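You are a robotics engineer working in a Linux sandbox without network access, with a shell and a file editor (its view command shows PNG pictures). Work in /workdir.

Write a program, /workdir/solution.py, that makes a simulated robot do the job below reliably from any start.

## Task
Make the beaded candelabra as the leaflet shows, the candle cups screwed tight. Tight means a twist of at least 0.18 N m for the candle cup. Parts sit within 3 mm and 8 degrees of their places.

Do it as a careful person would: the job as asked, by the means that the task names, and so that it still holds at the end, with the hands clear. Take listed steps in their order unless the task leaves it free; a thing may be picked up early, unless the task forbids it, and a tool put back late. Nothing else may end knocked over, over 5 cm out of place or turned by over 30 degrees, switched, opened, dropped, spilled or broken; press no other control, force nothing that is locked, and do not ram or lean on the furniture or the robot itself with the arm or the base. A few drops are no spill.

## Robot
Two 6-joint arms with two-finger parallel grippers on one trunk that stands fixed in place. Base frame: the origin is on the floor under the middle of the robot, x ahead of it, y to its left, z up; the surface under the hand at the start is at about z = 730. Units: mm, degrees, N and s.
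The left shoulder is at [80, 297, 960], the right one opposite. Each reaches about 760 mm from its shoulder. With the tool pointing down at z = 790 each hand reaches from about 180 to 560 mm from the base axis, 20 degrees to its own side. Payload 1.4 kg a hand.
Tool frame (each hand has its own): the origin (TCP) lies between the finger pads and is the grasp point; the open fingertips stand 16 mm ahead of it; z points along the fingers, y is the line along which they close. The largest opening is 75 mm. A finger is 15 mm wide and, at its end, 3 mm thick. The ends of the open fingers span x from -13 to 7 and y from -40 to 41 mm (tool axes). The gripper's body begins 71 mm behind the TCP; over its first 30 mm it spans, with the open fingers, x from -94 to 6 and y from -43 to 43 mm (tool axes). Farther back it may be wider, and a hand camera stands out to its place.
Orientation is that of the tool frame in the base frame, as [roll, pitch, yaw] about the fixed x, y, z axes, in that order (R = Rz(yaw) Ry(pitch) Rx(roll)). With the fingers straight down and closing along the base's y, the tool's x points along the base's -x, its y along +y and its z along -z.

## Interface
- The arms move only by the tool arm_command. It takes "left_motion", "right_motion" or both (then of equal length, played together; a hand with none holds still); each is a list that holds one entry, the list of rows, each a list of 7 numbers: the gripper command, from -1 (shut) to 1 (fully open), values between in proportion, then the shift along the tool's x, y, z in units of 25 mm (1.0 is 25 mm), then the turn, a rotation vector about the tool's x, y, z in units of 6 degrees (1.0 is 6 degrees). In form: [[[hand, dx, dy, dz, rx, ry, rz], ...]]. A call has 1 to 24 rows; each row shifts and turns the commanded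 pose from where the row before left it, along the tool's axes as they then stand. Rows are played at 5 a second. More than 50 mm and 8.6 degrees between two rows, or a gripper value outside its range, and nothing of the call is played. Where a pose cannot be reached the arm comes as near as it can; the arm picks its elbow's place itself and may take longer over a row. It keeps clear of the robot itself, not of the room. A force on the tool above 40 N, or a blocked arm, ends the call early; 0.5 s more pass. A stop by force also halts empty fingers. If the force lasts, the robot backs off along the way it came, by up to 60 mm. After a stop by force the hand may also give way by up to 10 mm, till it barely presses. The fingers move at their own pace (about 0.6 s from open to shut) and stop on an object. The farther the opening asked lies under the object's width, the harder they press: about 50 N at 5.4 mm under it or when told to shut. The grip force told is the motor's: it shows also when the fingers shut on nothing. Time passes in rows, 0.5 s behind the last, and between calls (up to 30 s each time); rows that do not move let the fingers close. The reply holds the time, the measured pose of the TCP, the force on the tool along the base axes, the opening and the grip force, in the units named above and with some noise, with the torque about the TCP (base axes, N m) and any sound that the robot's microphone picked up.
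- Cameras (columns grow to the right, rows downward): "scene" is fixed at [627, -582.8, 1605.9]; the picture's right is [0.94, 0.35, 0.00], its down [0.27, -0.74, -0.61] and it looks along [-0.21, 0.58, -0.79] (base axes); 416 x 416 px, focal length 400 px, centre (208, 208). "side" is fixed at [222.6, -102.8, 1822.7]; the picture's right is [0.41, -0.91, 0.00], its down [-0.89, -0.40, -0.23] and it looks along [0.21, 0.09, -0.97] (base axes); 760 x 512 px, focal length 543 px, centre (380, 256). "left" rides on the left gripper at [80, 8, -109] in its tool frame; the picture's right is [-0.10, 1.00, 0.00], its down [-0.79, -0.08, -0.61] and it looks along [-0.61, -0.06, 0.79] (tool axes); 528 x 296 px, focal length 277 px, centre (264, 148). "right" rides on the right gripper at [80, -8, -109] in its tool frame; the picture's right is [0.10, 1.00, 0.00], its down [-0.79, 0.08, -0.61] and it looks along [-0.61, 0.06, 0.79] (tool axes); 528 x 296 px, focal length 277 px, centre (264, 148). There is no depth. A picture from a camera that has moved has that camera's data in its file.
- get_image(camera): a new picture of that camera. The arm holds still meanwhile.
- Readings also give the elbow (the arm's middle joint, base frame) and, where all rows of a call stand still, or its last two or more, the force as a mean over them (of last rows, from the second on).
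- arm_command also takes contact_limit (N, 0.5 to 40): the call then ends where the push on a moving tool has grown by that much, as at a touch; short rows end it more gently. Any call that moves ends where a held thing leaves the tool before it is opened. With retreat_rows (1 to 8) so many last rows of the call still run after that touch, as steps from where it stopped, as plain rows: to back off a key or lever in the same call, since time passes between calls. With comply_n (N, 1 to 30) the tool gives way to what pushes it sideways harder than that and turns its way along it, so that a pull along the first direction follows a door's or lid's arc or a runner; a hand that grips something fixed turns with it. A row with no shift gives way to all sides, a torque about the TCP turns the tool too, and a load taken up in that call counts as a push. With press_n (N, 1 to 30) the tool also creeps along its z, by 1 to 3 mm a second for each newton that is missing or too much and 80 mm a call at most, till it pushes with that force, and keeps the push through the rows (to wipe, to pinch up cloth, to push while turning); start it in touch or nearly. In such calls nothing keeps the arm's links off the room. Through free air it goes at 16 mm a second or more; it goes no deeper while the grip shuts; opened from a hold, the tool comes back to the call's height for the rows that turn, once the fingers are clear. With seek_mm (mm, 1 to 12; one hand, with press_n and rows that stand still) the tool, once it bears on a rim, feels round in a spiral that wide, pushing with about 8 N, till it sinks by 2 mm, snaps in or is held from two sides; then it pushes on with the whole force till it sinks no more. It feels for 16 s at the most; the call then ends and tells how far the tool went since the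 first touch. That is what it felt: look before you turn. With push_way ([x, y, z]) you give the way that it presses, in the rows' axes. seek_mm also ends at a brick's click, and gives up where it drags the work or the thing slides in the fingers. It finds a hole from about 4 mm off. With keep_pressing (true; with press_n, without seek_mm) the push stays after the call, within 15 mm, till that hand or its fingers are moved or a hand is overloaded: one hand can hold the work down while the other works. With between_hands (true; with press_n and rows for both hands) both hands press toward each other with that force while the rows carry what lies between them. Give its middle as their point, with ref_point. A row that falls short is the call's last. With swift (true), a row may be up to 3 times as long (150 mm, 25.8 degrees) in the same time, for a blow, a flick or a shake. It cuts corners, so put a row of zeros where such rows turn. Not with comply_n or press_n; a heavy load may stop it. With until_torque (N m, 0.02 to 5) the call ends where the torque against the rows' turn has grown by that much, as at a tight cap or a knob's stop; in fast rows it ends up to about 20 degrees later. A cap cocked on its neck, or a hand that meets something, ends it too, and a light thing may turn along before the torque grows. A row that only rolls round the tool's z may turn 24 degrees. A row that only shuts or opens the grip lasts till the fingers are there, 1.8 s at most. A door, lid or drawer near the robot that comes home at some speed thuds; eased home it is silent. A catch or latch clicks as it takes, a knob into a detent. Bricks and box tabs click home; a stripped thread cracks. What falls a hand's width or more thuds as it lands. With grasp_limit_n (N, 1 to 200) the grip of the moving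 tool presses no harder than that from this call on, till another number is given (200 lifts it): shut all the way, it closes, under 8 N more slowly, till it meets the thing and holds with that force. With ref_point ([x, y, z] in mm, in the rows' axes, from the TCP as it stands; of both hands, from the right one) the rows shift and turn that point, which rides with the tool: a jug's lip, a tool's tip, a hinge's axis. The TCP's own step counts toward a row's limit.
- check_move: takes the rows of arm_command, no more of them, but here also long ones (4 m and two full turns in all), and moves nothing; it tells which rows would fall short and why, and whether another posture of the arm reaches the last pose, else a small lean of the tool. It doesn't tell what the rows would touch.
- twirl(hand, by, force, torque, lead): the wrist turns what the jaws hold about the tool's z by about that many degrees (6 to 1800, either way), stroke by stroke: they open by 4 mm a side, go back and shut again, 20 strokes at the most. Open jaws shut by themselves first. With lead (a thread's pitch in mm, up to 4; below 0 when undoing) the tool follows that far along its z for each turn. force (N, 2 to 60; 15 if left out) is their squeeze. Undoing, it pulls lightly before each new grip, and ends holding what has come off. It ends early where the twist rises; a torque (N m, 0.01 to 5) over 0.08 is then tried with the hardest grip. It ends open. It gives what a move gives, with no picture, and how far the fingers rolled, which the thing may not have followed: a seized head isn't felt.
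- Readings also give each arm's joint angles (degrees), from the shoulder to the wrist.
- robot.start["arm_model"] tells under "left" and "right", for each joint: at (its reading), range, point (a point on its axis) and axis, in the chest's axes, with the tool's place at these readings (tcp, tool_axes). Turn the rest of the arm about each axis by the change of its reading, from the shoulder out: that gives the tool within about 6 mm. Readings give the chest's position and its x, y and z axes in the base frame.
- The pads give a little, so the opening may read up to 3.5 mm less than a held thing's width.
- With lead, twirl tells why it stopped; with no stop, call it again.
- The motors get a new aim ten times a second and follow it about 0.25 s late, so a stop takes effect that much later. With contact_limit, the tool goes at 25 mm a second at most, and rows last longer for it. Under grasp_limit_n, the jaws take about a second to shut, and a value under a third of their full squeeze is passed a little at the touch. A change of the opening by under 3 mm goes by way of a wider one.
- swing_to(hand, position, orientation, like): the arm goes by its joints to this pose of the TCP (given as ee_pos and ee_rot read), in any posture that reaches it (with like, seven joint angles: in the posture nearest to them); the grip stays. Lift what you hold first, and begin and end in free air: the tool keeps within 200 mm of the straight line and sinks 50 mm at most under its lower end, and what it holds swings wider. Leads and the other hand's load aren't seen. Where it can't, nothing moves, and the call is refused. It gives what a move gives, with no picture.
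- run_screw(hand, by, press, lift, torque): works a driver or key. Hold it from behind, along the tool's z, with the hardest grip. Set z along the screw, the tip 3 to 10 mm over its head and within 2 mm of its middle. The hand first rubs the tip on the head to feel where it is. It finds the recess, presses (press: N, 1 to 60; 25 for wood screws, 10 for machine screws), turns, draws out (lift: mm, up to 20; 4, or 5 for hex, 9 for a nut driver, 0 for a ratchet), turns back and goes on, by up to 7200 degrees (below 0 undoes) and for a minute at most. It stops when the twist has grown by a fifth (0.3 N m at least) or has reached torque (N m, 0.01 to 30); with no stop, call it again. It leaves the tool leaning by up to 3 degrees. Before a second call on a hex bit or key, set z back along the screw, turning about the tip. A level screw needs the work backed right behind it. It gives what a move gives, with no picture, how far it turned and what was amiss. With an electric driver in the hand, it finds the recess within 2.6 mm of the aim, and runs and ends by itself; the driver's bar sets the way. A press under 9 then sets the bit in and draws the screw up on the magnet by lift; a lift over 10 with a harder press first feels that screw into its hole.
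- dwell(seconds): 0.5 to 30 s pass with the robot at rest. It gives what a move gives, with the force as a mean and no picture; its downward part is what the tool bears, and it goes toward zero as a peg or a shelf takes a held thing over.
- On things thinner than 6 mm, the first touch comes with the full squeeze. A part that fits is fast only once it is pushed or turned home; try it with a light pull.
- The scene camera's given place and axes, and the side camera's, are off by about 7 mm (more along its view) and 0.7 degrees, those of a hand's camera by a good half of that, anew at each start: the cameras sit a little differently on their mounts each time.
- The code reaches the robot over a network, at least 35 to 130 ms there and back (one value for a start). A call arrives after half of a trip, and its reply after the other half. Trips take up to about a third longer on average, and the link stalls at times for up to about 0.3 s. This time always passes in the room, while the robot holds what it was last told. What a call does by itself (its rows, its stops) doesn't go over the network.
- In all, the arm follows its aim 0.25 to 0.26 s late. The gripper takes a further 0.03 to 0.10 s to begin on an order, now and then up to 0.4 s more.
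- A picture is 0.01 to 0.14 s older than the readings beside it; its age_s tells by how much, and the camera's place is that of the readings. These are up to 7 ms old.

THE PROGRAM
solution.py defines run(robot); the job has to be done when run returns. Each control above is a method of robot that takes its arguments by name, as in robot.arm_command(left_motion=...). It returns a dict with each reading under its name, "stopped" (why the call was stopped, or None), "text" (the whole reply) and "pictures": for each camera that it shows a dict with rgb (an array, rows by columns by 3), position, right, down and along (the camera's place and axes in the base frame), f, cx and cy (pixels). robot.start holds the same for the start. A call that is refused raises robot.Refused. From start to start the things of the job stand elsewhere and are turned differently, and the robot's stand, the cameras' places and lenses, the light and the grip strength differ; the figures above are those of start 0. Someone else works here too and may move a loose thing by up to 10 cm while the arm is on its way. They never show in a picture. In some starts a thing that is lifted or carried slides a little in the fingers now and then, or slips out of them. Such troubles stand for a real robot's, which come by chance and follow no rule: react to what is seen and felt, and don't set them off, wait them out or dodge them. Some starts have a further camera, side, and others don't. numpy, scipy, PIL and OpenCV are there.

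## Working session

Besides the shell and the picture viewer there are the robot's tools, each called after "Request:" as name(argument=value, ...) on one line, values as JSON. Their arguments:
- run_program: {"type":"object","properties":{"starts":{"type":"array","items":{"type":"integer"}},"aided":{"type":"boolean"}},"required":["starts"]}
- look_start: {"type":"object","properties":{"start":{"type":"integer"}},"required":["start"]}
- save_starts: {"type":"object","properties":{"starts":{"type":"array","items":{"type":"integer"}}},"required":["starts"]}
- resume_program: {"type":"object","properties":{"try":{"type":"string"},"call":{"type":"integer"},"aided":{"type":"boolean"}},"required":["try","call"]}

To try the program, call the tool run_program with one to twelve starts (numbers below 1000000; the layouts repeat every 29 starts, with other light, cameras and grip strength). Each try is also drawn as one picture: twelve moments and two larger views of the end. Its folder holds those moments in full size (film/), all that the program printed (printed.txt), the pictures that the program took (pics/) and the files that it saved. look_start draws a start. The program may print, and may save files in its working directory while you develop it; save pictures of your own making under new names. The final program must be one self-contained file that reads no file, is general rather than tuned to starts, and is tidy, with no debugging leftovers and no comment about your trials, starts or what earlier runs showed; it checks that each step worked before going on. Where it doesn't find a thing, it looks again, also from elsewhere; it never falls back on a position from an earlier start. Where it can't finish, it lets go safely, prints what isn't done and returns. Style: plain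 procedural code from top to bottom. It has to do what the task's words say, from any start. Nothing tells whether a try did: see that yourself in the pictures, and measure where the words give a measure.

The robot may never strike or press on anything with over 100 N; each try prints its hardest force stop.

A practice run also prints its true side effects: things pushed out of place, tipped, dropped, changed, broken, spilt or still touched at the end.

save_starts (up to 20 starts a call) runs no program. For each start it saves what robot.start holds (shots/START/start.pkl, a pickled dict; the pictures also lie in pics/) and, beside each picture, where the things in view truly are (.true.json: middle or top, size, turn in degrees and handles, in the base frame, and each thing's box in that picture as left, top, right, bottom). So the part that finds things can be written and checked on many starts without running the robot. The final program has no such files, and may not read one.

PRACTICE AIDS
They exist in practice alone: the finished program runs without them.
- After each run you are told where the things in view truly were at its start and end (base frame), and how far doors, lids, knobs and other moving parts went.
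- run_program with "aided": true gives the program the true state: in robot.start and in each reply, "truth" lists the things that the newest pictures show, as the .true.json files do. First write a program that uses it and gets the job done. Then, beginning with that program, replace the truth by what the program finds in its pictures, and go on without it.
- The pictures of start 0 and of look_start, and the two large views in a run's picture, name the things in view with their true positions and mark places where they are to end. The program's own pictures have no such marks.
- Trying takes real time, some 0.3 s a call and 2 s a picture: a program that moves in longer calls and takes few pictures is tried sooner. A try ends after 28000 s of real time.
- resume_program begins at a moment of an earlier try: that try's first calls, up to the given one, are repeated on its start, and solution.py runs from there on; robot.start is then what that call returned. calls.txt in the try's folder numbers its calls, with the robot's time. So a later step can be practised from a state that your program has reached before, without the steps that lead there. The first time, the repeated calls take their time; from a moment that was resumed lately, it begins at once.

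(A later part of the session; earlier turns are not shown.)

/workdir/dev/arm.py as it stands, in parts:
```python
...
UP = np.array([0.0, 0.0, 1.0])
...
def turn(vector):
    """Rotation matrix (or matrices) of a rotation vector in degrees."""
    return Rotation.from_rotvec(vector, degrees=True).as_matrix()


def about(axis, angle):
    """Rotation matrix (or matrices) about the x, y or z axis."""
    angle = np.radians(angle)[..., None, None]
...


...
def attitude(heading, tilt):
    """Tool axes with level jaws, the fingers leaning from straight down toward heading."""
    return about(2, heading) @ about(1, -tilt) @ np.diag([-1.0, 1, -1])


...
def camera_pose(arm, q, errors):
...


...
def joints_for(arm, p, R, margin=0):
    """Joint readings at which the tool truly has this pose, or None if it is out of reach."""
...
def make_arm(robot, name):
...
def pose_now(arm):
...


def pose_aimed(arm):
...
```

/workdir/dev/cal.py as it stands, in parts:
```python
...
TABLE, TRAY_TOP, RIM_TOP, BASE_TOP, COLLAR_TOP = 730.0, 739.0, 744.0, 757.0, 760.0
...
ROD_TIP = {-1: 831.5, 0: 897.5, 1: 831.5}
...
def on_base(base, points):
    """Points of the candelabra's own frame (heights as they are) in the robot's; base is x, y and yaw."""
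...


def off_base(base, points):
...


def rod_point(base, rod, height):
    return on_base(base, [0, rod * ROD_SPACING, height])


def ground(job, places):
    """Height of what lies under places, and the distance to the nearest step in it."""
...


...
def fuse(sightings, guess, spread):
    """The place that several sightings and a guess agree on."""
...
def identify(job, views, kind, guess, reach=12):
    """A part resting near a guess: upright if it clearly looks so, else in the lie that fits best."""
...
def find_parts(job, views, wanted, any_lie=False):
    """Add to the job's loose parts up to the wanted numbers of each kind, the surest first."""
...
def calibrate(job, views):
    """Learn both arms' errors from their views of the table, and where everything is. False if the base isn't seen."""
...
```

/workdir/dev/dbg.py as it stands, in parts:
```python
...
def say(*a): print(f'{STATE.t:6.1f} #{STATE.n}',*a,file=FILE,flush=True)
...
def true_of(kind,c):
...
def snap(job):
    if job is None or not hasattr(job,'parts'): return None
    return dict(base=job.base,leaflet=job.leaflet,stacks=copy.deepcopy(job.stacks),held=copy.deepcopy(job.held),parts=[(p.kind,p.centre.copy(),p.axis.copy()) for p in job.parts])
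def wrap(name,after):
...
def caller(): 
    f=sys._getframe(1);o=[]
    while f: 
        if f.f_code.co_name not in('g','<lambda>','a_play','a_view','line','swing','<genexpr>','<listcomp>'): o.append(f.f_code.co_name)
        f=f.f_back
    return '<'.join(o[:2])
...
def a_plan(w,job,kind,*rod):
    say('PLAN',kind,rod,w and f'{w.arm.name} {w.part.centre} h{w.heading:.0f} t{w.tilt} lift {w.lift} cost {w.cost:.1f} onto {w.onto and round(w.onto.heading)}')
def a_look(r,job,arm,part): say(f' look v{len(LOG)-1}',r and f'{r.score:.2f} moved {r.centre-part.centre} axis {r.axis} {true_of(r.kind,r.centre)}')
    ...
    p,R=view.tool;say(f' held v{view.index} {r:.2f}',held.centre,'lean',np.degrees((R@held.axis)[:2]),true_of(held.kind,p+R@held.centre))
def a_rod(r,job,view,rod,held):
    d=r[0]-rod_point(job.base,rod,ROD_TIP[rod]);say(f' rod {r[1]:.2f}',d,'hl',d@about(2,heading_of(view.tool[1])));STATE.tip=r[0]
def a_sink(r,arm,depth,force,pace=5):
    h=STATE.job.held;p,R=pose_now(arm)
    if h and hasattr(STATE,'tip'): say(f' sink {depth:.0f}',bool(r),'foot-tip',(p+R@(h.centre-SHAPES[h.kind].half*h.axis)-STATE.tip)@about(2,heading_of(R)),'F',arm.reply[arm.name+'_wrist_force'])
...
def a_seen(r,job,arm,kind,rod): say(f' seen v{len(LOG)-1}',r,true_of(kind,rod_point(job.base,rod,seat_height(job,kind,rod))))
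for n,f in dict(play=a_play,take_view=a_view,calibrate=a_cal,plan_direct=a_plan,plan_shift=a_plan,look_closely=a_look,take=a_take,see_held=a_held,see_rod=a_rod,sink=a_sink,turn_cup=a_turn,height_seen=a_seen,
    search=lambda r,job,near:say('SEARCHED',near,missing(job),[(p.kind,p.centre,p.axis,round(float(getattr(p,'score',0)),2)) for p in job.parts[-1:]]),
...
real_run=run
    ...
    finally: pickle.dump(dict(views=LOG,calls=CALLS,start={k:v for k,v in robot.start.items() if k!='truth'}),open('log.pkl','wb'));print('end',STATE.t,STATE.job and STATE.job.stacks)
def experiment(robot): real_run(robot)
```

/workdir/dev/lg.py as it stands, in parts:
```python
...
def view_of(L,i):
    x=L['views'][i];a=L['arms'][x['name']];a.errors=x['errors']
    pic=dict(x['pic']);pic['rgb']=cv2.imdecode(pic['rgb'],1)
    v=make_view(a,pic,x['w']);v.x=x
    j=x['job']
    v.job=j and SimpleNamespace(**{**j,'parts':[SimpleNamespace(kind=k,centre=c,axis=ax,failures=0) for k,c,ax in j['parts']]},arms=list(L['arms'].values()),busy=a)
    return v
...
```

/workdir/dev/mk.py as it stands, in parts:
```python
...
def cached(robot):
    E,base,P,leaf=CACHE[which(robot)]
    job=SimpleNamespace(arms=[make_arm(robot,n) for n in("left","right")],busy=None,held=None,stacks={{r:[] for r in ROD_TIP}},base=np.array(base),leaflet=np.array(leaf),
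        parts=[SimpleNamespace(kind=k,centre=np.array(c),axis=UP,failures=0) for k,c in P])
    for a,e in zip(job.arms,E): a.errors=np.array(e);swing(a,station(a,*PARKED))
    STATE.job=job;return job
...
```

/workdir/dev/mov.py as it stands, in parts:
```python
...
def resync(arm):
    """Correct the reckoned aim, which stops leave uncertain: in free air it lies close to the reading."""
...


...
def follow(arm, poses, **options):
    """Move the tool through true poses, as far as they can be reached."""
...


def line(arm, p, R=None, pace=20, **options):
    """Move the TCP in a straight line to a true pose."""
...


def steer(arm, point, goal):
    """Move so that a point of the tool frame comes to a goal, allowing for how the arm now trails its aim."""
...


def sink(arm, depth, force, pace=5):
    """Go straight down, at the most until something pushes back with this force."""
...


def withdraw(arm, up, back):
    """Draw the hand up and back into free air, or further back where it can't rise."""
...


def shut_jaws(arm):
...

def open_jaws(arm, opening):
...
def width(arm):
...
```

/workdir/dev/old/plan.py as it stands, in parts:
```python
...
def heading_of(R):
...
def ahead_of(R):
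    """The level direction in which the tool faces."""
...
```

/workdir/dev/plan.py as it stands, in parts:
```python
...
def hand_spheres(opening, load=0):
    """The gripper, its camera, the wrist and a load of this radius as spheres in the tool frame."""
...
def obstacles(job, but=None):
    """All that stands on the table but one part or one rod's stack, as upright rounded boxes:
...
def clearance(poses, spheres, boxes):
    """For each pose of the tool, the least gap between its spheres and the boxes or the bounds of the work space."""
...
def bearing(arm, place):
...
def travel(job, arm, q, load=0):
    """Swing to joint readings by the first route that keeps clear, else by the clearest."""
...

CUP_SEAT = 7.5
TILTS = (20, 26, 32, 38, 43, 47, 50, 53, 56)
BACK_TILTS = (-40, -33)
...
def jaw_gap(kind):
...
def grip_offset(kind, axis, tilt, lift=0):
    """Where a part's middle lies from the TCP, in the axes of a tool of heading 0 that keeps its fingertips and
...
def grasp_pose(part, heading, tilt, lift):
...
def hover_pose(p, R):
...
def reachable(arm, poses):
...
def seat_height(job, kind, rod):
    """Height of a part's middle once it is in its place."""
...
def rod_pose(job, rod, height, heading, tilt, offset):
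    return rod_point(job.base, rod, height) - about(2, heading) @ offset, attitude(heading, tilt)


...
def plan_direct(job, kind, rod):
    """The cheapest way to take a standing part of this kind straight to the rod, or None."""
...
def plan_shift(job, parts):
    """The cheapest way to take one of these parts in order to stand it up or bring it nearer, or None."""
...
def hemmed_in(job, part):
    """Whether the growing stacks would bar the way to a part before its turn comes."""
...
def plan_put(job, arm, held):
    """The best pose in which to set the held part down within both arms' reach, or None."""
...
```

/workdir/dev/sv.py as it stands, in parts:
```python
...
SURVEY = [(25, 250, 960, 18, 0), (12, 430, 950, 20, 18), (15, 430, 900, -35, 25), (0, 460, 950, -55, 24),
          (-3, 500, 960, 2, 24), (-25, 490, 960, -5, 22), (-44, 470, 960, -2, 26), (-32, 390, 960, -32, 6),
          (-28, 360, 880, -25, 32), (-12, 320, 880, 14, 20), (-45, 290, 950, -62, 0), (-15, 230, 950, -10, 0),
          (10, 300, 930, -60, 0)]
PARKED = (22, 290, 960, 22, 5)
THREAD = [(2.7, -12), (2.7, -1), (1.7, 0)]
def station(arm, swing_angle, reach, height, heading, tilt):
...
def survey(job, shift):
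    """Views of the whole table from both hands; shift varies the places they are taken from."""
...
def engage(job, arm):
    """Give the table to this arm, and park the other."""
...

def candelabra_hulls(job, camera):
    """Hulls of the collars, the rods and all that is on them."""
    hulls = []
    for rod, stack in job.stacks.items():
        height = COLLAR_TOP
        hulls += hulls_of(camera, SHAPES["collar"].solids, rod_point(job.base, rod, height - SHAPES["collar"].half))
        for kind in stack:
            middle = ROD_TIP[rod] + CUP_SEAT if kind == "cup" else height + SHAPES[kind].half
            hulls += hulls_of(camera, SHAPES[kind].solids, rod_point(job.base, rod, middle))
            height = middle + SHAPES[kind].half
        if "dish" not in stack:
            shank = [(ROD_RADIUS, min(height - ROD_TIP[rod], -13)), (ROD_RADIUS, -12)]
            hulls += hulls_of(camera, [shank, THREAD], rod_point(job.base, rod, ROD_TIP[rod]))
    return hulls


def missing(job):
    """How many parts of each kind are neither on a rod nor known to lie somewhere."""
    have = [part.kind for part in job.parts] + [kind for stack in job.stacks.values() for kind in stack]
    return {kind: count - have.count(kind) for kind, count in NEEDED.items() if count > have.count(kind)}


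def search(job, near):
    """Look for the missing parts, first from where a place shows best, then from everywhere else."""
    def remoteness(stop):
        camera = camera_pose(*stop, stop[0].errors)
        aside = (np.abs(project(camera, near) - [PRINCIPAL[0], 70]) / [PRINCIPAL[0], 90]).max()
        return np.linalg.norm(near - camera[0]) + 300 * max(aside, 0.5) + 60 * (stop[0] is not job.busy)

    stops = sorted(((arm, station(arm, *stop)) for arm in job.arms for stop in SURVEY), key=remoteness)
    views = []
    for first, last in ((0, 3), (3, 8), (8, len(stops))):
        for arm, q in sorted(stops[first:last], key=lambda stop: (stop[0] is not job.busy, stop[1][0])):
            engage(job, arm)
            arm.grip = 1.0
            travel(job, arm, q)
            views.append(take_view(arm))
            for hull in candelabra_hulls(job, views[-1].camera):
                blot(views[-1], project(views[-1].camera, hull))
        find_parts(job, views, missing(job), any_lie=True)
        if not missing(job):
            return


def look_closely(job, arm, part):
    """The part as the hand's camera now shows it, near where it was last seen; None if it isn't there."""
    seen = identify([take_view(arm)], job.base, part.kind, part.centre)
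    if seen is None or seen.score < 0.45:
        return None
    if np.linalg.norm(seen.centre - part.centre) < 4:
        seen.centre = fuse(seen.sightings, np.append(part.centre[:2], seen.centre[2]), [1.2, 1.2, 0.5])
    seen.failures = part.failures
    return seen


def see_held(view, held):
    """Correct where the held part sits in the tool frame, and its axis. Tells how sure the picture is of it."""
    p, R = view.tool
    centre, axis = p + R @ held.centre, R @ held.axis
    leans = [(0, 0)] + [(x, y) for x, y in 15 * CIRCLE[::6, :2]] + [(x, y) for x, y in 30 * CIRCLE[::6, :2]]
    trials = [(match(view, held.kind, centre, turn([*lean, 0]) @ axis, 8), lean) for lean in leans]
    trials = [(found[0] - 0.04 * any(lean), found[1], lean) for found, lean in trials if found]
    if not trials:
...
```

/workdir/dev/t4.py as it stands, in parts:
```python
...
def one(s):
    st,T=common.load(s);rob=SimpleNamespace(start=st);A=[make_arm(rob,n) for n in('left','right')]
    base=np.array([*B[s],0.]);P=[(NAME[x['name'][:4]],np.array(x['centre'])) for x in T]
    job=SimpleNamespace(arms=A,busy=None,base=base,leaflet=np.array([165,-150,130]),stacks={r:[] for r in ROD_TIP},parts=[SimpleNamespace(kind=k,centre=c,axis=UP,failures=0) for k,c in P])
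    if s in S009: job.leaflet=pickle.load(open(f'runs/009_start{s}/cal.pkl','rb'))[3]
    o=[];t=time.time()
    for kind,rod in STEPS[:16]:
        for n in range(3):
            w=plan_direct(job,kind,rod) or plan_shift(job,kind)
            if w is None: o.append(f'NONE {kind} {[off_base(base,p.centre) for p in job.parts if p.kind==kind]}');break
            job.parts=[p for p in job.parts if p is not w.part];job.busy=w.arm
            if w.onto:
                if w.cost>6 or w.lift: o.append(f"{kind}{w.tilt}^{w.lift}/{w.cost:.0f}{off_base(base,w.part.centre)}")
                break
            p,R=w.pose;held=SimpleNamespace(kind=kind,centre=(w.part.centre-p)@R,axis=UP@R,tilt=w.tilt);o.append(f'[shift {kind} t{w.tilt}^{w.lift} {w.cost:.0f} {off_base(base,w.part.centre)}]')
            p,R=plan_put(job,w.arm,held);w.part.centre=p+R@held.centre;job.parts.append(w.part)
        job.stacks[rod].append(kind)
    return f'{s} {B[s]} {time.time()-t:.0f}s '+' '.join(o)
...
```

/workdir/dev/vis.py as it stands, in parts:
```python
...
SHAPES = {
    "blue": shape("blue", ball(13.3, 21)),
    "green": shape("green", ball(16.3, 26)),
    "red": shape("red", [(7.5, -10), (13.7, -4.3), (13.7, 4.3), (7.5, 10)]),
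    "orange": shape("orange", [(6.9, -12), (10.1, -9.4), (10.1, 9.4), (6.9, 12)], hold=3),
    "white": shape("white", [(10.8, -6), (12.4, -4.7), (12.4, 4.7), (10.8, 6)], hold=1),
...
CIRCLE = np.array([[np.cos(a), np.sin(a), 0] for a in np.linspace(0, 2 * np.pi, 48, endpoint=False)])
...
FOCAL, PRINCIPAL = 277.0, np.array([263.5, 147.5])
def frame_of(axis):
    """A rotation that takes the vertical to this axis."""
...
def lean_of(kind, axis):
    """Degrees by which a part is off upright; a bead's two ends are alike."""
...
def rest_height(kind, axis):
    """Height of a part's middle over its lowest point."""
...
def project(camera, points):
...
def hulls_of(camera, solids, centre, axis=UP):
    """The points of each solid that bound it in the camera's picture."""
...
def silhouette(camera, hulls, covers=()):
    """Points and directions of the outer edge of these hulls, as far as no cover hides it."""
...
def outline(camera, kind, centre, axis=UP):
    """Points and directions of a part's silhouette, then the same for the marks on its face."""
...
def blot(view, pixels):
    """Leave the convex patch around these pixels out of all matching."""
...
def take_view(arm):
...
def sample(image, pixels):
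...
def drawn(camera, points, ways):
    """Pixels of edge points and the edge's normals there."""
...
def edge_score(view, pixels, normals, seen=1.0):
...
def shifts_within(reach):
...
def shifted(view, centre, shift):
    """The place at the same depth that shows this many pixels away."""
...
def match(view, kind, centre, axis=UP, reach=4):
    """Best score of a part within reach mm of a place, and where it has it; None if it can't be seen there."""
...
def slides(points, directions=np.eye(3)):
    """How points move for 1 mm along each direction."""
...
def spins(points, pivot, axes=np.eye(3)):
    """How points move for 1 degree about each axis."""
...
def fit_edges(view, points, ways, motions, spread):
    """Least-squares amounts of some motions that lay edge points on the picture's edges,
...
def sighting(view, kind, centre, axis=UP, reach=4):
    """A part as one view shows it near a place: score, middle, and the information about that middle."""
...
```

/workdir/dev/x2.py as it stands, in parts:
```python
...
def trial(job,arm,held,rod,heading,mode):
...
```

```bash
cd /workdir; python3 - <<'EOF'
s=open('/workdir/dev/sv.py').read()
a=s.index('def search(')
s=s[:a]+'''def search(job, near):
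    """Look for the missing parts, first from where a place shows best, then from everywhere else."""
    def remoteness(stop):
        camera = camera_pose(*stop, stop[0].errors)
        aside = (np.abs(project(camera, near) - [PRINCIPAL[0], 70]) / [PRINCIPAL[0], 90]).max()
        return np.linalg.norm(near - camera[0]) + 300 * max(aside, 0.5) + 60 * (stop[0] is not job.busy)

    stops = sorted(((arm, station(arm, *stop)) for arm in job.arms for stop in SURVEY), key=remoteness)
    outer = [(arm, station(arm, *stop)) for arm in job.arms for stop in OUTSKIRTS]
    views = []
    for batch in (stops[:3], stops[3:8], stops[8:], outer):
        for arm, q in sorted(batch, key=lambda stop: (stop[0] is not job.busy, stop[1][0])):
            engage(job, arm)
            arm.grip = 1.0
            travel(job, arm, q)
            views.append(take_view(arm))
            for hull in candelabra_hulls(job, views[-1].camera):
                blot(views[-1], project(views[-1].camera, hull))
        find_parts(job, views, missing(job), any_lie=True)
        if not missing(job):
            return


def look_closely(job, arm, part):
    """The part as the hand's camera now shows it, near where it was last seen; None if it isn't there."""
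    seen = identify(job, [take_view(arm)], part.kind, part.centre)
    if seen is None or seen.score < (0.4 if part.kind == "white" else 0.5):
        return None
    if np.linalg.norm(seen.centre - part.centre) < 7:
        seen.centre = fuse(seen.sightings, np.append(part.centre[:2], seen.centre[2]), [1.2, 1.2, 1])
    seen.failures = part.failures
    return seen


def held_hulls(view, held):
    p, R = view.tool
    return hulls_of(view.camera, SHAPES[held.kind].solids, p + R @ held.centre, R @ held.axis)


def see_held(view, held):
    """Correct where the held part sits in the tool frame, and its axis. Tells how sure the picture is of it."""
    p, R = view.tool
    centre, axis = p + R @ held.centre, R @ held.axis
    leans = [lean * way for lean in (15, 30, 50) for way in CIRCLE[::6] @ about(2, heading_of(R)).T]
    doubt = 0.15 if held.kind == "white" else 0.05
    tries = [(axis, 3, 0), (axis, 10, doubt / 2)] + [(turn(lean) @ axis, 10, doubt) for lean in leans]
    tries = [(match(view, held.kind, centre, other, reach), other, cost) for other, reach, cost in tries]
    tries = [(found[0] - cost, found[1], other, cost) for found, other, cost in tries if found]
    if not tries:
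        return 0
    score, place, axis, slid = max(tries, key=lambda trial: trial[0])
    points, ways = (np.concatenate(column) for column in zip(*outline(view.camera, held.kind, place, axis)))
    directions = frame_of((place - view.camera[0]) / np.linalg.norm(place - view.camera[0])).T
    motions = np.concatenate([slides(points, directions), spins(points, place, np.eye(3)[:2])])
    step = fit_edges(view, points, ways, motions, [3, 3, 3, 6, 6] if slid else [3, 3, 1.5, 2, 2])[0]
    held.centre, held.axis = (place + step[:3] @ directions - p) @ R, turn([*step[3:], 0]) @ axis @ R
    return score


def see_rod(job, view, rod, covers):
    """Where a rod's tip is as this view shows the candelabra, and how sure the picture is of it."""
    tip = rod_point(job.base, rod, ROD_TIP[rod])
    points, ways = silhouette(view.camera, candelabra_hulls(job, view.camera), covers)
    pixels, normals = drawn(view.camera, points, ways)
    shifts = shifts_within(10)
    scores = edge_score(view, pixels[:, None] + shifts, normals, sample(view.free, pixels[:, None] + shifts))
    move = shifted(view, tip, shifts[scores.argmax()]) - tip
    motions = np.concatenate([slides(points), spins(points, tip)])
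    step = fit_edges(view, points + move, ways, motions, [1, 1, 1, 0.2, 0.2, 0.4])[0]
    return tip + move + step[:3], scores.max()


def see_base(job, view, covers=()):
    """Follow the base, which forces on the rods can shift and turn, if this view shows it elsewhere."""
    def best_near(base, steps):
        points, ways = silhouette(view.camera, candelabra_hulls(job, view.camera, base), covers)
        normals, local = drawn(view.camera, points, ways)[1], off_base(base, points)
        shifts, found = np.array([(x, y, 0) for x in steps for y in steps]), []
        for yaw in steps:
            pixels = project(view.camera, on_base(base + yaw * UP, local)[:, None] + shifts)
            scores = edge_score(view, pixels, normals, sample(view.free, pixels))
            found.append((scores.max(), base + shifts[scores.argmax()] + yaw * UP))
        return max(found, key=lambda trial: trial[0])

    score, base = best_near(best_near(job.base, np.linspace(-15, 15, 21))[1], np.linspace(-3, 3, 13))
    if score > max(0.35, 1.1 * best_near(job.base, np.linspace(-1, 1, 5))[0]):
        job.base = base
    return score


def height_seen(job, view, kind, rod):
    """How far above its place a part shows on a rod, or None if it doesn't show there."""
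    seat = seat_height(job, kind, rod)
    heights = np.arange(seat, ROD_TIP[rod] + SHAPES[kind].half, 4)
    found = [match(view, kind, rod_point(job.base, rod, height)) for height in heights]
    score, centre = max((trial for trial in found if trial), key=lambda trial: trial[0], default=(0, None))
    view.score = score
    return centre[2] - seat if score > 0.35 else None
'''
s=s.replace('''def candelabra_hulls(job, camera):
    """Hulls of the collars, the rods and all that is on them."""
    hulls = []
''','''def candelabra_hulls(job, camera, base=None):
    """Hulls of the collars, the rods and all that is on them."""
    hulls, base = [], job.base if base is None else base
''')
a=s.index('def candelabra_hulls');b=s.index('def missing')
s=s[:a]+s[a:b].replace('rod_point(job.base,','rod_point(base,')+s[b:]
s=s.replace('''PARKED =''','''OUTSKIRTS = [(35, 380, 950, 50, 10), (20, 490, 950, 20, 25), (-15, 520, 960, -45, 35), (-60, 260, 940, -110, 0),
             (-20, 200, 900, -80, 0)]
PARKED =''')
open('/workdir/dev/sv.py','w').write(s)
s=open('/workdir/dev/plan.py').read()
s=s.replace('''CUP_SEAT = 7.5
''','''# The leaflet's steps, as parts and their rods (1 left, 0 middle, -1 right).
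STEPS = [("blue", 1), ("blue", -1), ("green", 0), ("white", 1), ("white", -1), ("white", 0),
         ("orange", 1), ("orange", -1), ("red", 0), ("orange", 0), ("red", 0), ("blue", 0),
         ("dish", 1), ("dish", -1), ("dish", 0), ("cup", 1), ("cup", -1), ("cup", 0)]
CUP_SEAT = 7.5
''')
open('/workdir/dev/plan.py','w').write(s)
EOF
cat > dev/job.py <<'EOF'


# ---------------------------------------------------------------- taking and putting down

def holding(arm, kind):
    return arm.grip == -1 and width(arm) > 1.6 * min(SHAPES[kind].radius, SHAPES[kind].half)


def take(job, way):
    """Take a part as planned. Gives it as held, or None after noting what is different."""
    arm, part = way.arm, way.part
    engage(job, arm)
    arm.grip = jaw_gap(part.kind) / 37.5 - 1
    if travel(job, arm, joints_for(arm, *hover_pose(*way.pose))):
        part.failures += 1
        withdraw(arm, 30, 15)
        return None
    seen = look_closely(job, arm, part)
    job.parts = [other for other in job.parts if other is not part] + [seen] * bool(seen)
    if seen is None:
        search(job, part.centre)
        return None
    pose = grasp_pose(seen, way.heading, way.tilt, way.lift)
    if np.linalg.norm(seen.centre - part.centre) > 7 or abs(seen.axis @ part.axis) < 0.95 or pose is None:
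        return None
    p, R = pose
    seen.failures += 1
    if not (line(arm, p + 4 * UP, R, pace=5, contact_limit=min(15 + 5 * seen.failures, 30))
            or steer(arm, np.zeros(3), p)):
        shut_jaws(arm)
        if holding(arm, part.kind) and width(arm) < 2 * SHAPES[part.kind].radius + 3:
            p, R = pose_now(arm)
            job.parts.pop()
            job.held = SimpleNamespace(kind=part.kind, centre=(seen.centre - p) @ R * [1, 0, 1], axis=seen.axis @ R,
                                       tilt=way.tilt)
            withdraw(arm, 40, 15)
            return job.held
    let_go(job, arm, part.kind, 40, 15)
    return None


def let_go(job, arm, kind, up, back):
    open_jaws(arm, jaw_gap(kind))
    job.held = None
    withdraw(arm, up, back)


def put_down(job, arm, held):
    """Set the held part down where both arms reach it, upright if that can be done; look for it if it is gone."""
    lost_near = np.append(pose_now(arm)[0][:2], TRAY_TOP)
    for _ in range(3):
        if not holding(arm, held.kind):
            break
        see_held(take_view(arm), held)
        pose = plan_put(job, arm, held)
        if pose is None:
            continue
        if travel(job, arm, joints_for(arm, *hover_pose(*pose)), load=24):
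            lost_near = np.append(pose_now(arm)[0][:2], TRAY_TOP)
            withdraw(arm, 30, 15)
            continue
        middle = pose[0] + pose[1] @ held.centre
        lost_near, before = middle, held.axis
        see_held(take_view(arm), held)
        if before @ held.axis < 0.99:
            continue
        line(arm, middle + 8 * UP - pose[1] @ held.centre, pose[1], pace=8)
        sink(arm, 12, 8, pace=2)
        if holding(arm, held.kind):
            p, R = pose_now(arm)
            axis = UP if lean_of(held.kind, R @ held.axis) < 35 else R @ held.axis
            middle = np.append((p + R @ held.centre)[:2], ground(job, middle)[0] + rest_height(held.kind, axis))
            job.parts.append(SimpleNamespace(kind=held.kind, centre=middle, axis=axis, failures=0))
            return let_go(job, arm, held.kind, 40, 15)
    if holding(arm, held.kind):
        sink(arm, pose_now(arm)[0][2] - TABLE, 10)
    let_go(job, arm, held.kind, 40, 15)
    search(job, lost_near)


# ---------------------------------------------------------------- threading

# A hole feels for a rod's tip along this path (ahead, aside and up from the tip), round one probe after another.
WIGGLE = [(4 * np.sin(k * np.pi / 3) - 1, 1.5 * np.sin(k * np.pi / 4.5), -1 - 0.4 * k) for k in range(13)]
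PROBES = [(0, 0), (0, 0), (-2.5, 0), (2.5, 0), (0, 1.8), (0, -1.8), (-4.5, 0), (4.5, 0)]


def feel_for_tip(arm, kind, foot, tip, probe):
    """Wiggle a part's foot on a rod's tip and push it down. Tells whether the rod went into it."""
    for height in (7, 3):
        steer(arm, foot, tip + probe + height * UP)
    p, R = pose_aimed(arm)
    origin, axes = p - 3 * UP, about(2, heading_of(R))
    follow(arm, [(origin + axes @ step, R) for step in WIGGLE], contact_limit=20)
    off = pose_now(arm)[0] + pose_now(arm)[1] @ foot - tip - probe
    line(arm, origin + (off @ axes[:, 0] - 1) * axes[:, 0] - 13 * UP, pace=3, contact_limit=10)
    off = pose_now(arm)[0] + pose_now(arm)[1] @ foot - tip
    deep_enough = 3.5 < -off[2] < 9.5 if kind == "cup" else -off[2] > 7
    return holding(arm, kind) and deep_enough and np.hypot(*off[:2]) < 6.5


def thread(job, arm, held, rod, heading):
    """Bring the held part's hole over a rod and onto it. Gives the tip's place, or None with the part lifted off."""
    form, R = SHAPES[held.kind], attitude(heading, held.tilt)
    over = rod_point(job.base, rod, ROD_TIP[rod] + form.half + 12) - R @ held.centre
    entry = joints_for(arm, over + 12 * UP - 25 * ahead_of(R), R)
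    if entry is None:
        entry = joints_for(arm, over + 2 * UP, R)
    if entry is None or travel(job, arm, entry, load=24) or line(arm, over, R, pace=10):
        return None
    for probe in PROBES:
        if not holding(arm, held.kind):
            return None
        view = take_view(arm)
        if see_held(view, held) < 0.3 or lean_of(held.kind, view.tool[1] @ held.axis) > 8:
            return None
        covers = held_hulls(view, held)
        tip, sure = see_rod(job, view, rod, covers)
        if sure < 0.45 or np.linalg.norm(tip - rod_point(job.base, rod, ROD_TIP[rod])) > 5:
            see_base(job, view, covers)
            tip, sure = see_rod(job, view, rod, covers)
        if sure < 0.3:
            return None
        foot = held.centre - form.half * held.axis * np.sign((R @ held.axis)[2])
        if feel_for_tip(arm, held.kind, foot, tip, about(2, heading) @ [*probe, 0]):
            return tip
        p, R_now = pose_now(arm)
        line(arm, np.append(p[:2], over[2]), pace=6)
        resync(arm)
        steer(arm, foot, tip + 12 * UP)
    return None


def lower(job, arm, held, rod):
    """Take a threaded part down its rod as far as the hand has room, and let it go."""
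    p, R = pose_now(arm)
    depths = np.linspace(0, max((p + R @ held.centre)[2] - seat_height(job, held.kind, rod) - 1, 0), 30)
    gaps = clearance([(p - depth * UP, R) for depth in depths], hand_spheres(jaw_gap(held.kind)),
                     obstacles(job, but=rod))
    depth = depths[max(np.cumprod(gaps > min(4, gaps[0] - 1)).sum() - 1, 0)]
    if depth > 1.5:
        sink(arm, depth, 12)
    let_go(job, arm, held.kind, 5, 35)


# ---------------------------------------------------------------- screwing

TIGHT = 0.25
CUP_GAP = 38


def stroke_plan(job, arm, rod, tilt, offset, heading):
    """The run of headings round one at which the hand can hold a cup on its rod, in falling order."""
    heights = seat_height(job, "cup", rod) + np.array([-1, 6])
    spheres, boxes, run = hand_spheres(CUP_GAP), obstacles(job, but=rod), []
    for way in (1, -1):
        for count in range(way < 0, 9):
            poses = [rod_pose(job, rod, height, heading + 8 * way * count, tilt, offset) for height in heights]
            if not reachable(arm, poses) or clearance(poses, spheres, boxes).min() < 4:
                break
            run.append(heading + 8 * way * count)
    return sorted(run, reverse=True)


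def turn_cup(arm, place, heading, tilt, offset, pace=8, **options):
    """Carry the hand round a cup's axis to a heading, ending with the cup's middle at the height of place."""
    p, R = pose_aimed(arm)
    count = int(abs(heading - heading_of(R)) / pace + 0.9) or 1
    headings = np.linspace(heading_of(R), heading, count + 1)[1:]
    heights = np.linspace(p[2] + offset[2], place[2], count + 1)[1:]
    return follow(arm, [(np.append(place[:2], height) - about(2, other) @ offset, attitude(other, tilt))
                        for other, height in zip(headings, heights)], **options)


def screw(job, arm, held, rod):
    """Turn a cup that sits on its thread, stroke by stroke, until it twice resists the tightening torque."""
    p, R = pose_now(arm)
    place, heading = p + R @ held.centre, heading_of(R)
    offset = (place - p) @ about(2, heading)
    end = min(stroke_plan(job, arm, rod, held.tilt, offset, heading), default=heading)
    turn_cup(arm, place - 3 * UP, end, held.tilt, offset, until_torque=TIGHT)
    turned = heading - heading_of(pose_now(arm)[1])
    open_jaws(arm, CUP_GAP)
    job.held = None
    turn_cup(arm, place, heading, held.tilt, offset)
    radial = bearing(arm, place)
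    choices = [(tilt, grip_offset("cup", UP, tilt)) for tilt in TILTS[:-2]]
    run, tilt, offset = max(((stroke_plan(job, arm, rod, *choice, radial), *choice) for choice in choices),
                            key=lambda plan: len(plan[0]) - abs(plan[1] - held.tilt) / 30)
    line(arm, place - about(2, radial) @ offset, attitude(radial, tilt))
    seen = sighting(take_view(arm), "cup", place, reach=8)
    on_rod = seen is not None and seen.score > 0.5
    if on_rod:
        place = fuse([seen], place, [3, 3, 1])
    stops, tight = 0, False
    while on_rod and len(run) > 2 and turned < 1900 and stops < 5 and not tight:
        level = place - min(turned / 360, 4) * UP
        turn_cup(arm, level, run[0], tilt, offset)
        shut_jaws(arm)
        if not holding(arm, "cup"):
            break
        heading = heading_of(pose_now(arm)[1])
        pace = 8 if turned + run[0] - run[-1] < 1260 else 4
        halt = turn_cup(arm, level - 2 * UP, run[-1], tilt, offset, pace, until_torque=TIGHT)
        angle = heading - heading_of(pose_now(arm)[1])
        turned += angle
        stops = stops + 1 if halt else 0
        tight = stops > 1 and "torque" in halt and angle < 25 and turned > 1000
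        open_jaws(arm, CUP_GAP)
    turn_cup(arm, place - 2 * UP, radial, tilt, offset)
    withdraw(arm, 10, 35)
    return tight


# ---------------------------------------------------------------- the job

def inspect(job, arm, kind, rod):
    """How far above its place a part shows on a rod, from here or else from elsewhere; None if it doesn't."""
    radial = bearing(arm, rod_point(job.base, rod, 0))
    for swerve in (None, 0, 25, -25):
        if swerve is not None:
            R = attitude(radial + swerve, 35)
            pose = rod_point(job.base, rod, seat_height(job, kind, rod) + 25) - 65 * ahead_of(R), R
            if not reachable(arm, [pose]) or clearance([pose], hand_spheres(width(arm)), obstacles(job)) < 8:
                continue
            travel(job, arm, joints_for(arm, *pose))
        view = take_view(arm)
        if kind == "cup" or swerve is not None:
            see_base(job, view, hulls_of(view.camera, SHAPES[kind].solids,
                                         rod_point(job.base, rod, seat_height(job, kind, rod))))
        height = height_seen(job, view, kind, rod)
        if height is not None:
            return height
    return None


def push_home(job, way, rod, height):
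    """Take hold again of a part that hangs on its rod, and bring it down."""
    arm, kind = way.arm, way.part.kind
    offset = grip_offset(kind, UP, way.tilt)
    p, R = rod_pose(job, rod, seat_height(job, kind, rod) + height, way.onto.heading, way.tilt, offset)
    entry = joints_for(arm, p - 35 * ahead_of(R), R)
    if entry is not None and not (travel(job, arm, entry) or line(arm, p, R, pace=5, contact_limit=15)):
        shut_jaws(arm)
        lower(job, arm, SimpleNamespace(kind=kind, centre=attitude(0, way.tilt).T @ offset), rod)
    else:
        withdraw(arm, 5, 35)


def fit_part(job, kind, rod):
    """Get one part of this kind to its place on a rod. Tells whether it is there."""
    searches = 0
    for _ in range(16):
        way = plan_direct(job, kind, rod) or plan_shift(job, [part for part in job.parts if part.kind == kind])
        if way is None:
            if searches == 2:
                return False
            searches, job.parts = searches + 1, [part for part in job.parts if part.kind != kind]
            search(job, rod_point(job.base, rod, TRAY_TOP))
            continue
        arm, held = way.arm, take(job, way)
        if held is None:
            continue
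        if way.onto is None or thread(job, arm, held, rod, way.onto.heading) is None:
            put_down(job, arm, held)
            continue
        if kind == "cup":
            fast = screw(job, arm, held, rod)
        else:
            lower(job, arm, held, rod)
            fast = True
        height = inspect(job, arm, kind, rod)
        if height is None:
            search(job, rod_point(job.base, rod, TRAY_TOP))
            if kind not in missing(job):
                continue
        elif height > 6 and kind != "cup":
            push_home(job, way, rod, height)
            height = inspect(job, arm, kind, rod)
        job.stacks[rod].append(kind)
        return fast and (height or 0) < 6
    return False


def clear_the_way(job):
    """Bring out the parts that the hands couldn't get at later on."""
    for _ in range(6):
        way = plan_shift(job, [part for part in job.parts if hemmed_in(job, part)])
        if way is None:
            return
        held = take(job, way)
        if held:
            put_down(job, way.arm, held)


def run(robot):
    job = SimpleNamespace(arms=[make_arm(robot, name) for name in ("left", "right")], busy=None, held=None,
                          stacks={rod: [] for rod in ROD_TIP})
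    if not any(calibrate(job, survey(job, shift)) for shift in (0, 1, -1)):
        print("Not done: the candelabra's base was not found, so nothing is assembled.")
        return
    clear_the_way(job)
    steps = list(STEPS)
    while steps and fit_part(job, *steps[0]):
        steps.pop(0)
    engage(job, None)
    names = {1: "left", 0: "middle", -1: "right"}
    if steps:
        print("Not done:", ", ".join(f"{kind} on the {names[rod]} rod" for kind, rod in steps))
    else:
        print("Done: all parts are on their rods, and the three cups are tight.")
EOF
python3 - <<'EOF'
s=open('/workdir/dev/dbg.py').read()
s=s.replace("return dict(base=job.base,","return dict(base=job.base,tray=job.tray,")
s=s.replace("say('PLAN',kind,rod,w and f'{w.arm.name}","say('PLAN',w.part.kind if w else (kind if rod else len(kind)),rod,w and f'{w.arm.name}")
a=s.index('def a_sink');b=s.index('for n,f in dict(play')
s=s[:a]+'''def a_feel(r,arm,kind,foot,tip,probe):
    p,R=pose_now(arm);say(f' FEEL {kind} {bool(r)}',(p+R@foot-tip)@about(2,heading_of(R)),'F',arm.reply[arm.name+'_wrist_force'])
def a_turn(r,arm,place,heading,tilt,offset,pace=8,**k):
    if k: p,R=pose_now(arm);say(f' stroke t{tilt} to {heading:.0f} at {heading_of(R):.0f}',p+about(2,heading_of(R))@offset-place,'F',arm.reply[arm.name+'_wrist_force'],'M',arm.reply[arm.name+'_moment'],width(arm))
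def a_seen(r,job,view,kind,rod): say(f' seen v{view.index} {view.score:.2f}',r and round(r,1),true_of(kind,rod_point(job.base,rod,seat_height(job,kind,rod))))
'''+s[b:]
s=s.replace('sink=a_sink,','feel_for_tip=a_feel,see_base=lambda r,job,view,covers=():say(f" base v{view.index} {r:.2f}",job.base,job.base-job.tray),')
s=s.replace("def a_rod(r,job,view,rod,held)","def a_rod(r,job,view,rod,covers)").replace("'swing','<genexpr>'","'swing','follow','<genexpr>'")
s=s.replace("def experiment(robot): real_run(robot)","def experiment(robot): real_run(robot)\n")
open('/workdir/dev/dbg.py','w').write(s)
s=open('/workdir/dev/mk.py').read().replace("base=np.array(base),","base=np.array(base),tray=np.array(base),")
open('/workdir/dev/mk.py','w').write(s)
for f in('t3','t4'):
    s=open(f'/workdir/dev/{f}.py').read().replace('base=base,','base=base,tray=base,').replace('plan_shift(job,kind)','plan_shift(job,[p for p in job.parts if p.kind==kind])')
    if f=='t4': s=s.replace("    for kind,rod in STEPS[:16]:","""    for part in [p for p in job.parts if hemmed_in(job,p)]:
        w=plan_shift(job,[part]);o.append(f'HEMMED {part.kind} {off_base(base,part.centre)} {w and (w.tilt,w.lift,round(w.cost))}')
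        if w:
            job.parts=[p for p in job.parts if p is not w.part];p,R=w.pose;held=SimpleNamespace(kind=part.kind,centre=(w.part.centre-p)@R,axis=UP@R,tilt=w.tilt)
            p,R=plan_put(job,w.arm,held);w.part.centre=p+R@held.centre;job.parts.append(w.part)
    for kind,rod in STEPS[:15+sum(p.kind=='cup' for p in job.parts)]:""")
    open(f'/workdir/dev/{f}.py','w').write(s)
s=open('/workdir/dev/lg.py').read().replace("SimpleNamespace(**{**j,","SimpleNamespace(**{'tray':j['base'],**j,");open('/workdir/dev/lg.py','w').write(s)
EOF
python3 dev/t4.py | cut -c1-400
```

```text
0 (530, 45) 6s 
1 (530, -55) 6s 
2 (530, -55) 6s 
3 (530, -5) 7s HEMMED red [  82. -308.  740.] (56, 2, 8) HEMMED orange [ 264. -194.  742.] None NONE orange [array([ 264., -194.,  742.])] dish38^0/6[ -14. -320.  735.]
4 (530, -55) 6s 
5 (530, -55) 6s 
6 (530, 45) 6s dish50^0/7[224. 253. 735.]
7 (530, -55) 6s 
8 (530, -55) 6s 
9 (530, 45) 6s cup43^0/6[  87. -112.  757.]
10 (530, -5) 6s 
11 (530, 45) 5s 
12 (530, 45) 5s 
13 (530, 45) 5s 
14 (530, -55) 5s 
15 (530, 95) 6s green38^0/6[  59. -316.  746.] [shift cup t50^0 2 [ 196. -247.  748.]]
16 (530, 45) 6s HEMMED orange [235. 257. 742.] (53, 11, 9) cup43^0/9[  46. -343.  748.]
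17 (580, -5) 5s HEMMED cup [ 96. -36. 757.] (47, 0, 1)
18 (530, 45) 5s 
19 (530, 95) 6s [shift cup t32^0 0 [ -39. -358.  748.]]
20 (530, -55) 5s 
21 (580, -5) 5s HEMMED green [ 111. -317.  743.] (56, 2, 8) blue56^0/6[107. -27. 749.]
22 (530, 95) 5s 
23 (530, -55) 5s 
24 (530, 45) 5s cup43^0/8[ 192. -274.  748.]
25 (530, 45) 5s 
26 (580, 145) 4s 
27 (530, -5) 5s 
28 (530, -5) 6s 
```

```bash
cd /workdir; python3 dev/mk.py dbg; python3 -m pyflakes solution.py 2>&1 | head
```

```text
1665 lines
python3.13: No module named pyflakes
```

Request:
run_program(starts=[0,5,17], aided=true)

```text
start 0: the program ran to its end; ended at 361 s after 291 calls; force stops 0; side effects: none; picture: runs/012_start0/film.png
truly, at the start (base frame, mm): blue round bead middle [417.0, 413.0, 740.0], turned 80.0 degrees; white disc bead middle [588.0, -223.0, 745.0], turned 21.0 degrees; orange barrel bead middle [621.0, -12.0, 751.0], turned -116.0 degrees; drip dish middle [425.0, 153.0, 744.0], turned -60.0 degrees; green large round bead middle [338.0, 110.0, 743.0], turned -71.0 degrees; white disc bead middle [499.0, 316.0, 745.0], turned -90.0 degrees; red lantern bead middle [323.0, -234.0, 740.0], turned 121.0 degrees; orange barrel bead middle [715.0, 338.0, 742.0], turned -127.0 degrees; red lantern bead middle [413.0, -214.0, 749.0], turned -125.0 degrees; blue round bead middle [420.0, 231.0, 749.0], turned 114.0 degrees; drip dish middle [632.0, 59.0, 744.0], turned -5.0 degrees; blue round bead middle [484.0, -103.0, 749.0], turned 2.0 degrees; white disc bead middle [321.0, -53.0, 736.0], turned 45.0 degrees; orange barrel bead middle [412.0, -78.0, 751.0], turned 0.0 degrees; drip dish middle [729.0, -256.0, 735.0], turned -63.0 degrees; candle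 cup middle [444.0, 88.0, 757.0], turned -157.0 degrees
truly, at the end (base frame, mm): blue round bead middle [530.0, 123.0, 771.0], turned 41.0 degrees; white disc bead middle [588.0, -223.0, 745.0], turned 21.0 degrees; orange barrel bead middle [621.0, -12.0, 751.0], turned -116.0 degrees; drip dish middle [425.0, 153.0, 744.0], turned -60.0 degrees; green large round bead middle [530.0, 45.0, 774.0], turned -64.0 degrees; white disc bead middle [530.0, 123.0, 788.0], turned -165.0 degrees; red lantern bead middle [323.0, -234.0, 740.0], turned 121.0 degrees; orange barrel bead middle [715.0, 338.0, 742.0], turned -127.0 degrees; red lantern bead middle [413.0, -214.0, 749.0], turned -126.0 degrees; blue round bead middle [420.0, 231.0, 749.0], turned 114.0 degrees; drip dish middle [632.0, 59.0, 744.0], turned -5.0 degrees; blue round bead middle [530.0, -33.0, 771.0], turned 23.0 degrees; white disc bead middle [530.0, -33.0, 788.0], turned 67.0 degrees; orange barrel bead middle [413.0, -78.0, 751.0], turned 0.0 degrees; drip dish middle [729.0, -256.0, 735.0], turned -63.0 degrees; candle cup middle [444.0, 88.0, 757.0], turned -157.0 degrees
Not done: white on the middle rod, orange on the left rod, orange on the right rod, red on the middle rod, orange on the middle rod, red on the middle rod, blue on the middle rod, dish on the left rod, dish on the right rod, dish on the middle rod, cup on the left rod, cup on the right rod, cup on the middle rod
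end 360.7 {-1: ['blue', 'white'], 0: ['green'], 1: ['blue', 'white']}

start 5: the program ran to its end; ended at 869 s after 571 calls; force stops 0; side effects: none; picture: runs/012_start5/film.png
truly, at the start (base frame, mm): blue round bead middle [421.0, 57.0, 749.0], turned 91.0 degrees; white disc bead middle [598.0, -134.0, 745.0], turned 105.0 degrees; orange barrel bead middle [460.0, -159.0, 751.0], turned 133.0 degrees; drip dish middle [346.0, 25.0, 735.0], turned 131.0 degrees; green large round bead middle [597.0, -299.0, 752.0], turned -104.0 degrees; white disc bead middle [743.0, 210.0, 736.0], turned -138.0 degrees; red lantern bead middle [455.0, -337.0, 749.0], turned -113.0 degrees; orange barrel bead middle [373.0, 191.0, 740.0], turned -81.0 degrees; red lantern bead middle [447.0, -96.0, 749.0], turned -103.0 degrees; blue round bead middle [487.0, 133.0, 749.0], turned 31.0 degrees; drip dish middle [635.0, 126.0, 744.0], turned -6.0 degrees; blue round bead middle [638.0, -187.0, 749.0], turned -64.0 degrees; white disc bead middle [438.0, 138.0, 745.0], turned 107.0 degrees; orange barrel bead middle [514.0, -209.0, 751.0], turned 54.0 degrees; drip dish middle [640.0, -404.0, 735.0], turned 35.0 degrees; candle cup middle [397.0, -414.0, 748.0], turned 67.0 degrees
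truly, at the end (base frame, mm): blue round bead middle [525.0, -53.0, 873.0], turned 97.0 degrees; white disc bead middle [520.0, -131.0, 788.0], turned 103.0 degrees; orange barrel bead middle [529.0, 25.0, 806.0], turned 147.0 degrees; drip dish middle [525.0, -53.0, 889.0], turned -37.0 degrees; green large round bead middle [524.0, -53.0, 774.0], turned -81.0 degrees; white disc bead middle [524.0, -53.0, 793.0], turned -149.0 degrees; red lantern bead middle [525.0, -53.0, 853.0], turned -83.0 degrees; orange barrel bead middle [525.0, -53.0, 831.0], turned -162.0 degrees; red lantern bead middle [524.0, -53.0, 809.0], turned -107.0 degrees; blue round bead middle [528.0, 25.0, 771.0], turned 18.0 degrees; drip dish middle [529.0, 24.0, 823.0], turned 1.0 degrees; blue round bead middle [520.0, -131.0, 771.0], turned -58.0 degrees; white disc bead middle [528.0, 25.0, 788.0], turned 89.0 degrees; orange barrel bead middle [519.0, -131.0, 806.0], turned 58.0 degrees; drip dish middle [520.0, -131.0, 823.0], turned 61.0 degrees; candle cup middle [520.0, -131.0, 839.0], turned 77.0 degrees
Not done: cup on the middle rod
end 868.8 {-1: ['blue', 'white', 'orange', 'dish', 'cup'], 0: ['green', 'white', 'red', 'orange', 'red', 'blue', 'dish', 'cup'], 1: ['blue', 'white', 'orange', 'dish', 'cup']}

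start 17: the program ran to its end; ended at 653 s after 456 calls; force stops 0; side effects: none; picture: runs/012_start17/film.png
truly, at the start (base frame, mm): blue round bead middle [477.0, 251.0, 749.0], turned -147.0 degrees; white disc bead middle [532.0, -210.0, 745.0], turned -120.0 degrees; orange barrel bead middle [462.0, 127.0, 751.0], turned 134.0 degrees; drip dish middle [571.0, 182.0, 744.0], turned 161.0 degrees; green large round bead middle [491.0, 43.0, 752.0], turned 166.0 degrees; white disc bead middle [402.0, 93.0, 736.0], turned -162.0 degrees; red lantern bead middle [635.0, -339.0, 740.0], turned 69.0 degrees; orange barrel bead middle [523.0, 362.0, 742.0], turned 70.0 degrees; red lantern bead middle [468.0, -270.0, 749.0], turned 104.0 degrees; blue round bead middle [687.0, 347.0, 740.0], turned -4.0 degrees; drip dish middle [665.0, 160.0, 744.0], turned -90.0 degrees; blue round bead middle [410.0, -349.0, 740.0], turned -56.0 degrees; white disc bead middle [508.0, 124.0, 745.0], turned -24.0 degrees; orange barrel bead middle [430.0, -32.0, 742.0], turned -83.0 degrees; drip dish middle [675.0, 96.0, 744.0], turned 68.0 degrees; candle cup middle [676.0, -41.0, 757.0], turned 146.0 degrees
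truly, at the end (base frame, mm): blue round bead middle [586.0, -1.0, 873.0], turned -175.0 degrees; white disc bead middle [581.0, -78.0, 788.0], turned -111.0 degrees; orange barrel bead middle [581.0, -79.0, 806.0], turned 95.0 degrees; drip dish middle [589.0, 77.0, 823.0], turned -125.0 degrees; green large round bead middle [586.0, -1.0, 774.0], turned 154.0 degrees; white disc bead middle [590.0, 77.0, 788.0], turned -177.0 degrees; red lantern bead middle [586.0, -1.0, 809.0], turned 100.0 degrees; orange barrel bead middle [590.0, 77.0, 806.0], turned 39.0 degrees; red lantern bead middle [586.0, -1.0, 853.0], turned 114.0 degrees; blue round bead middle [590.0, 77.0, 771.0], turned -32.0 degrees; drip dish middle [581.0, -79.0, 823.0], turned -90.0 degrees; blue round bead middle [581.0, -78.0, 771.0], turned -28.0 degrees; white disc bead middle [586.0, 0.0, 793.0], turned -33.0 degrees; orange barrel bead middle [586.0, -1.0, 831.0], turned -56.0 degrees; drip dish middle [586.0, -1.0, 889.0], turned 77.0 degrees; candle cup middle [590.0, 77.0, 840.0], turned 58.0 degrees
Not done: cup on the left rod, cup on the right rod, cup on the middle rod
end 652.8 {-1: ['blue', 'white', 'orange', 'dish'], 0: ['green', 'white', 'red', 'orange', 'red', 'blue', 'dish'], 1: ['blue', 'white', 'orange', 'dish', 'cup']}
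```

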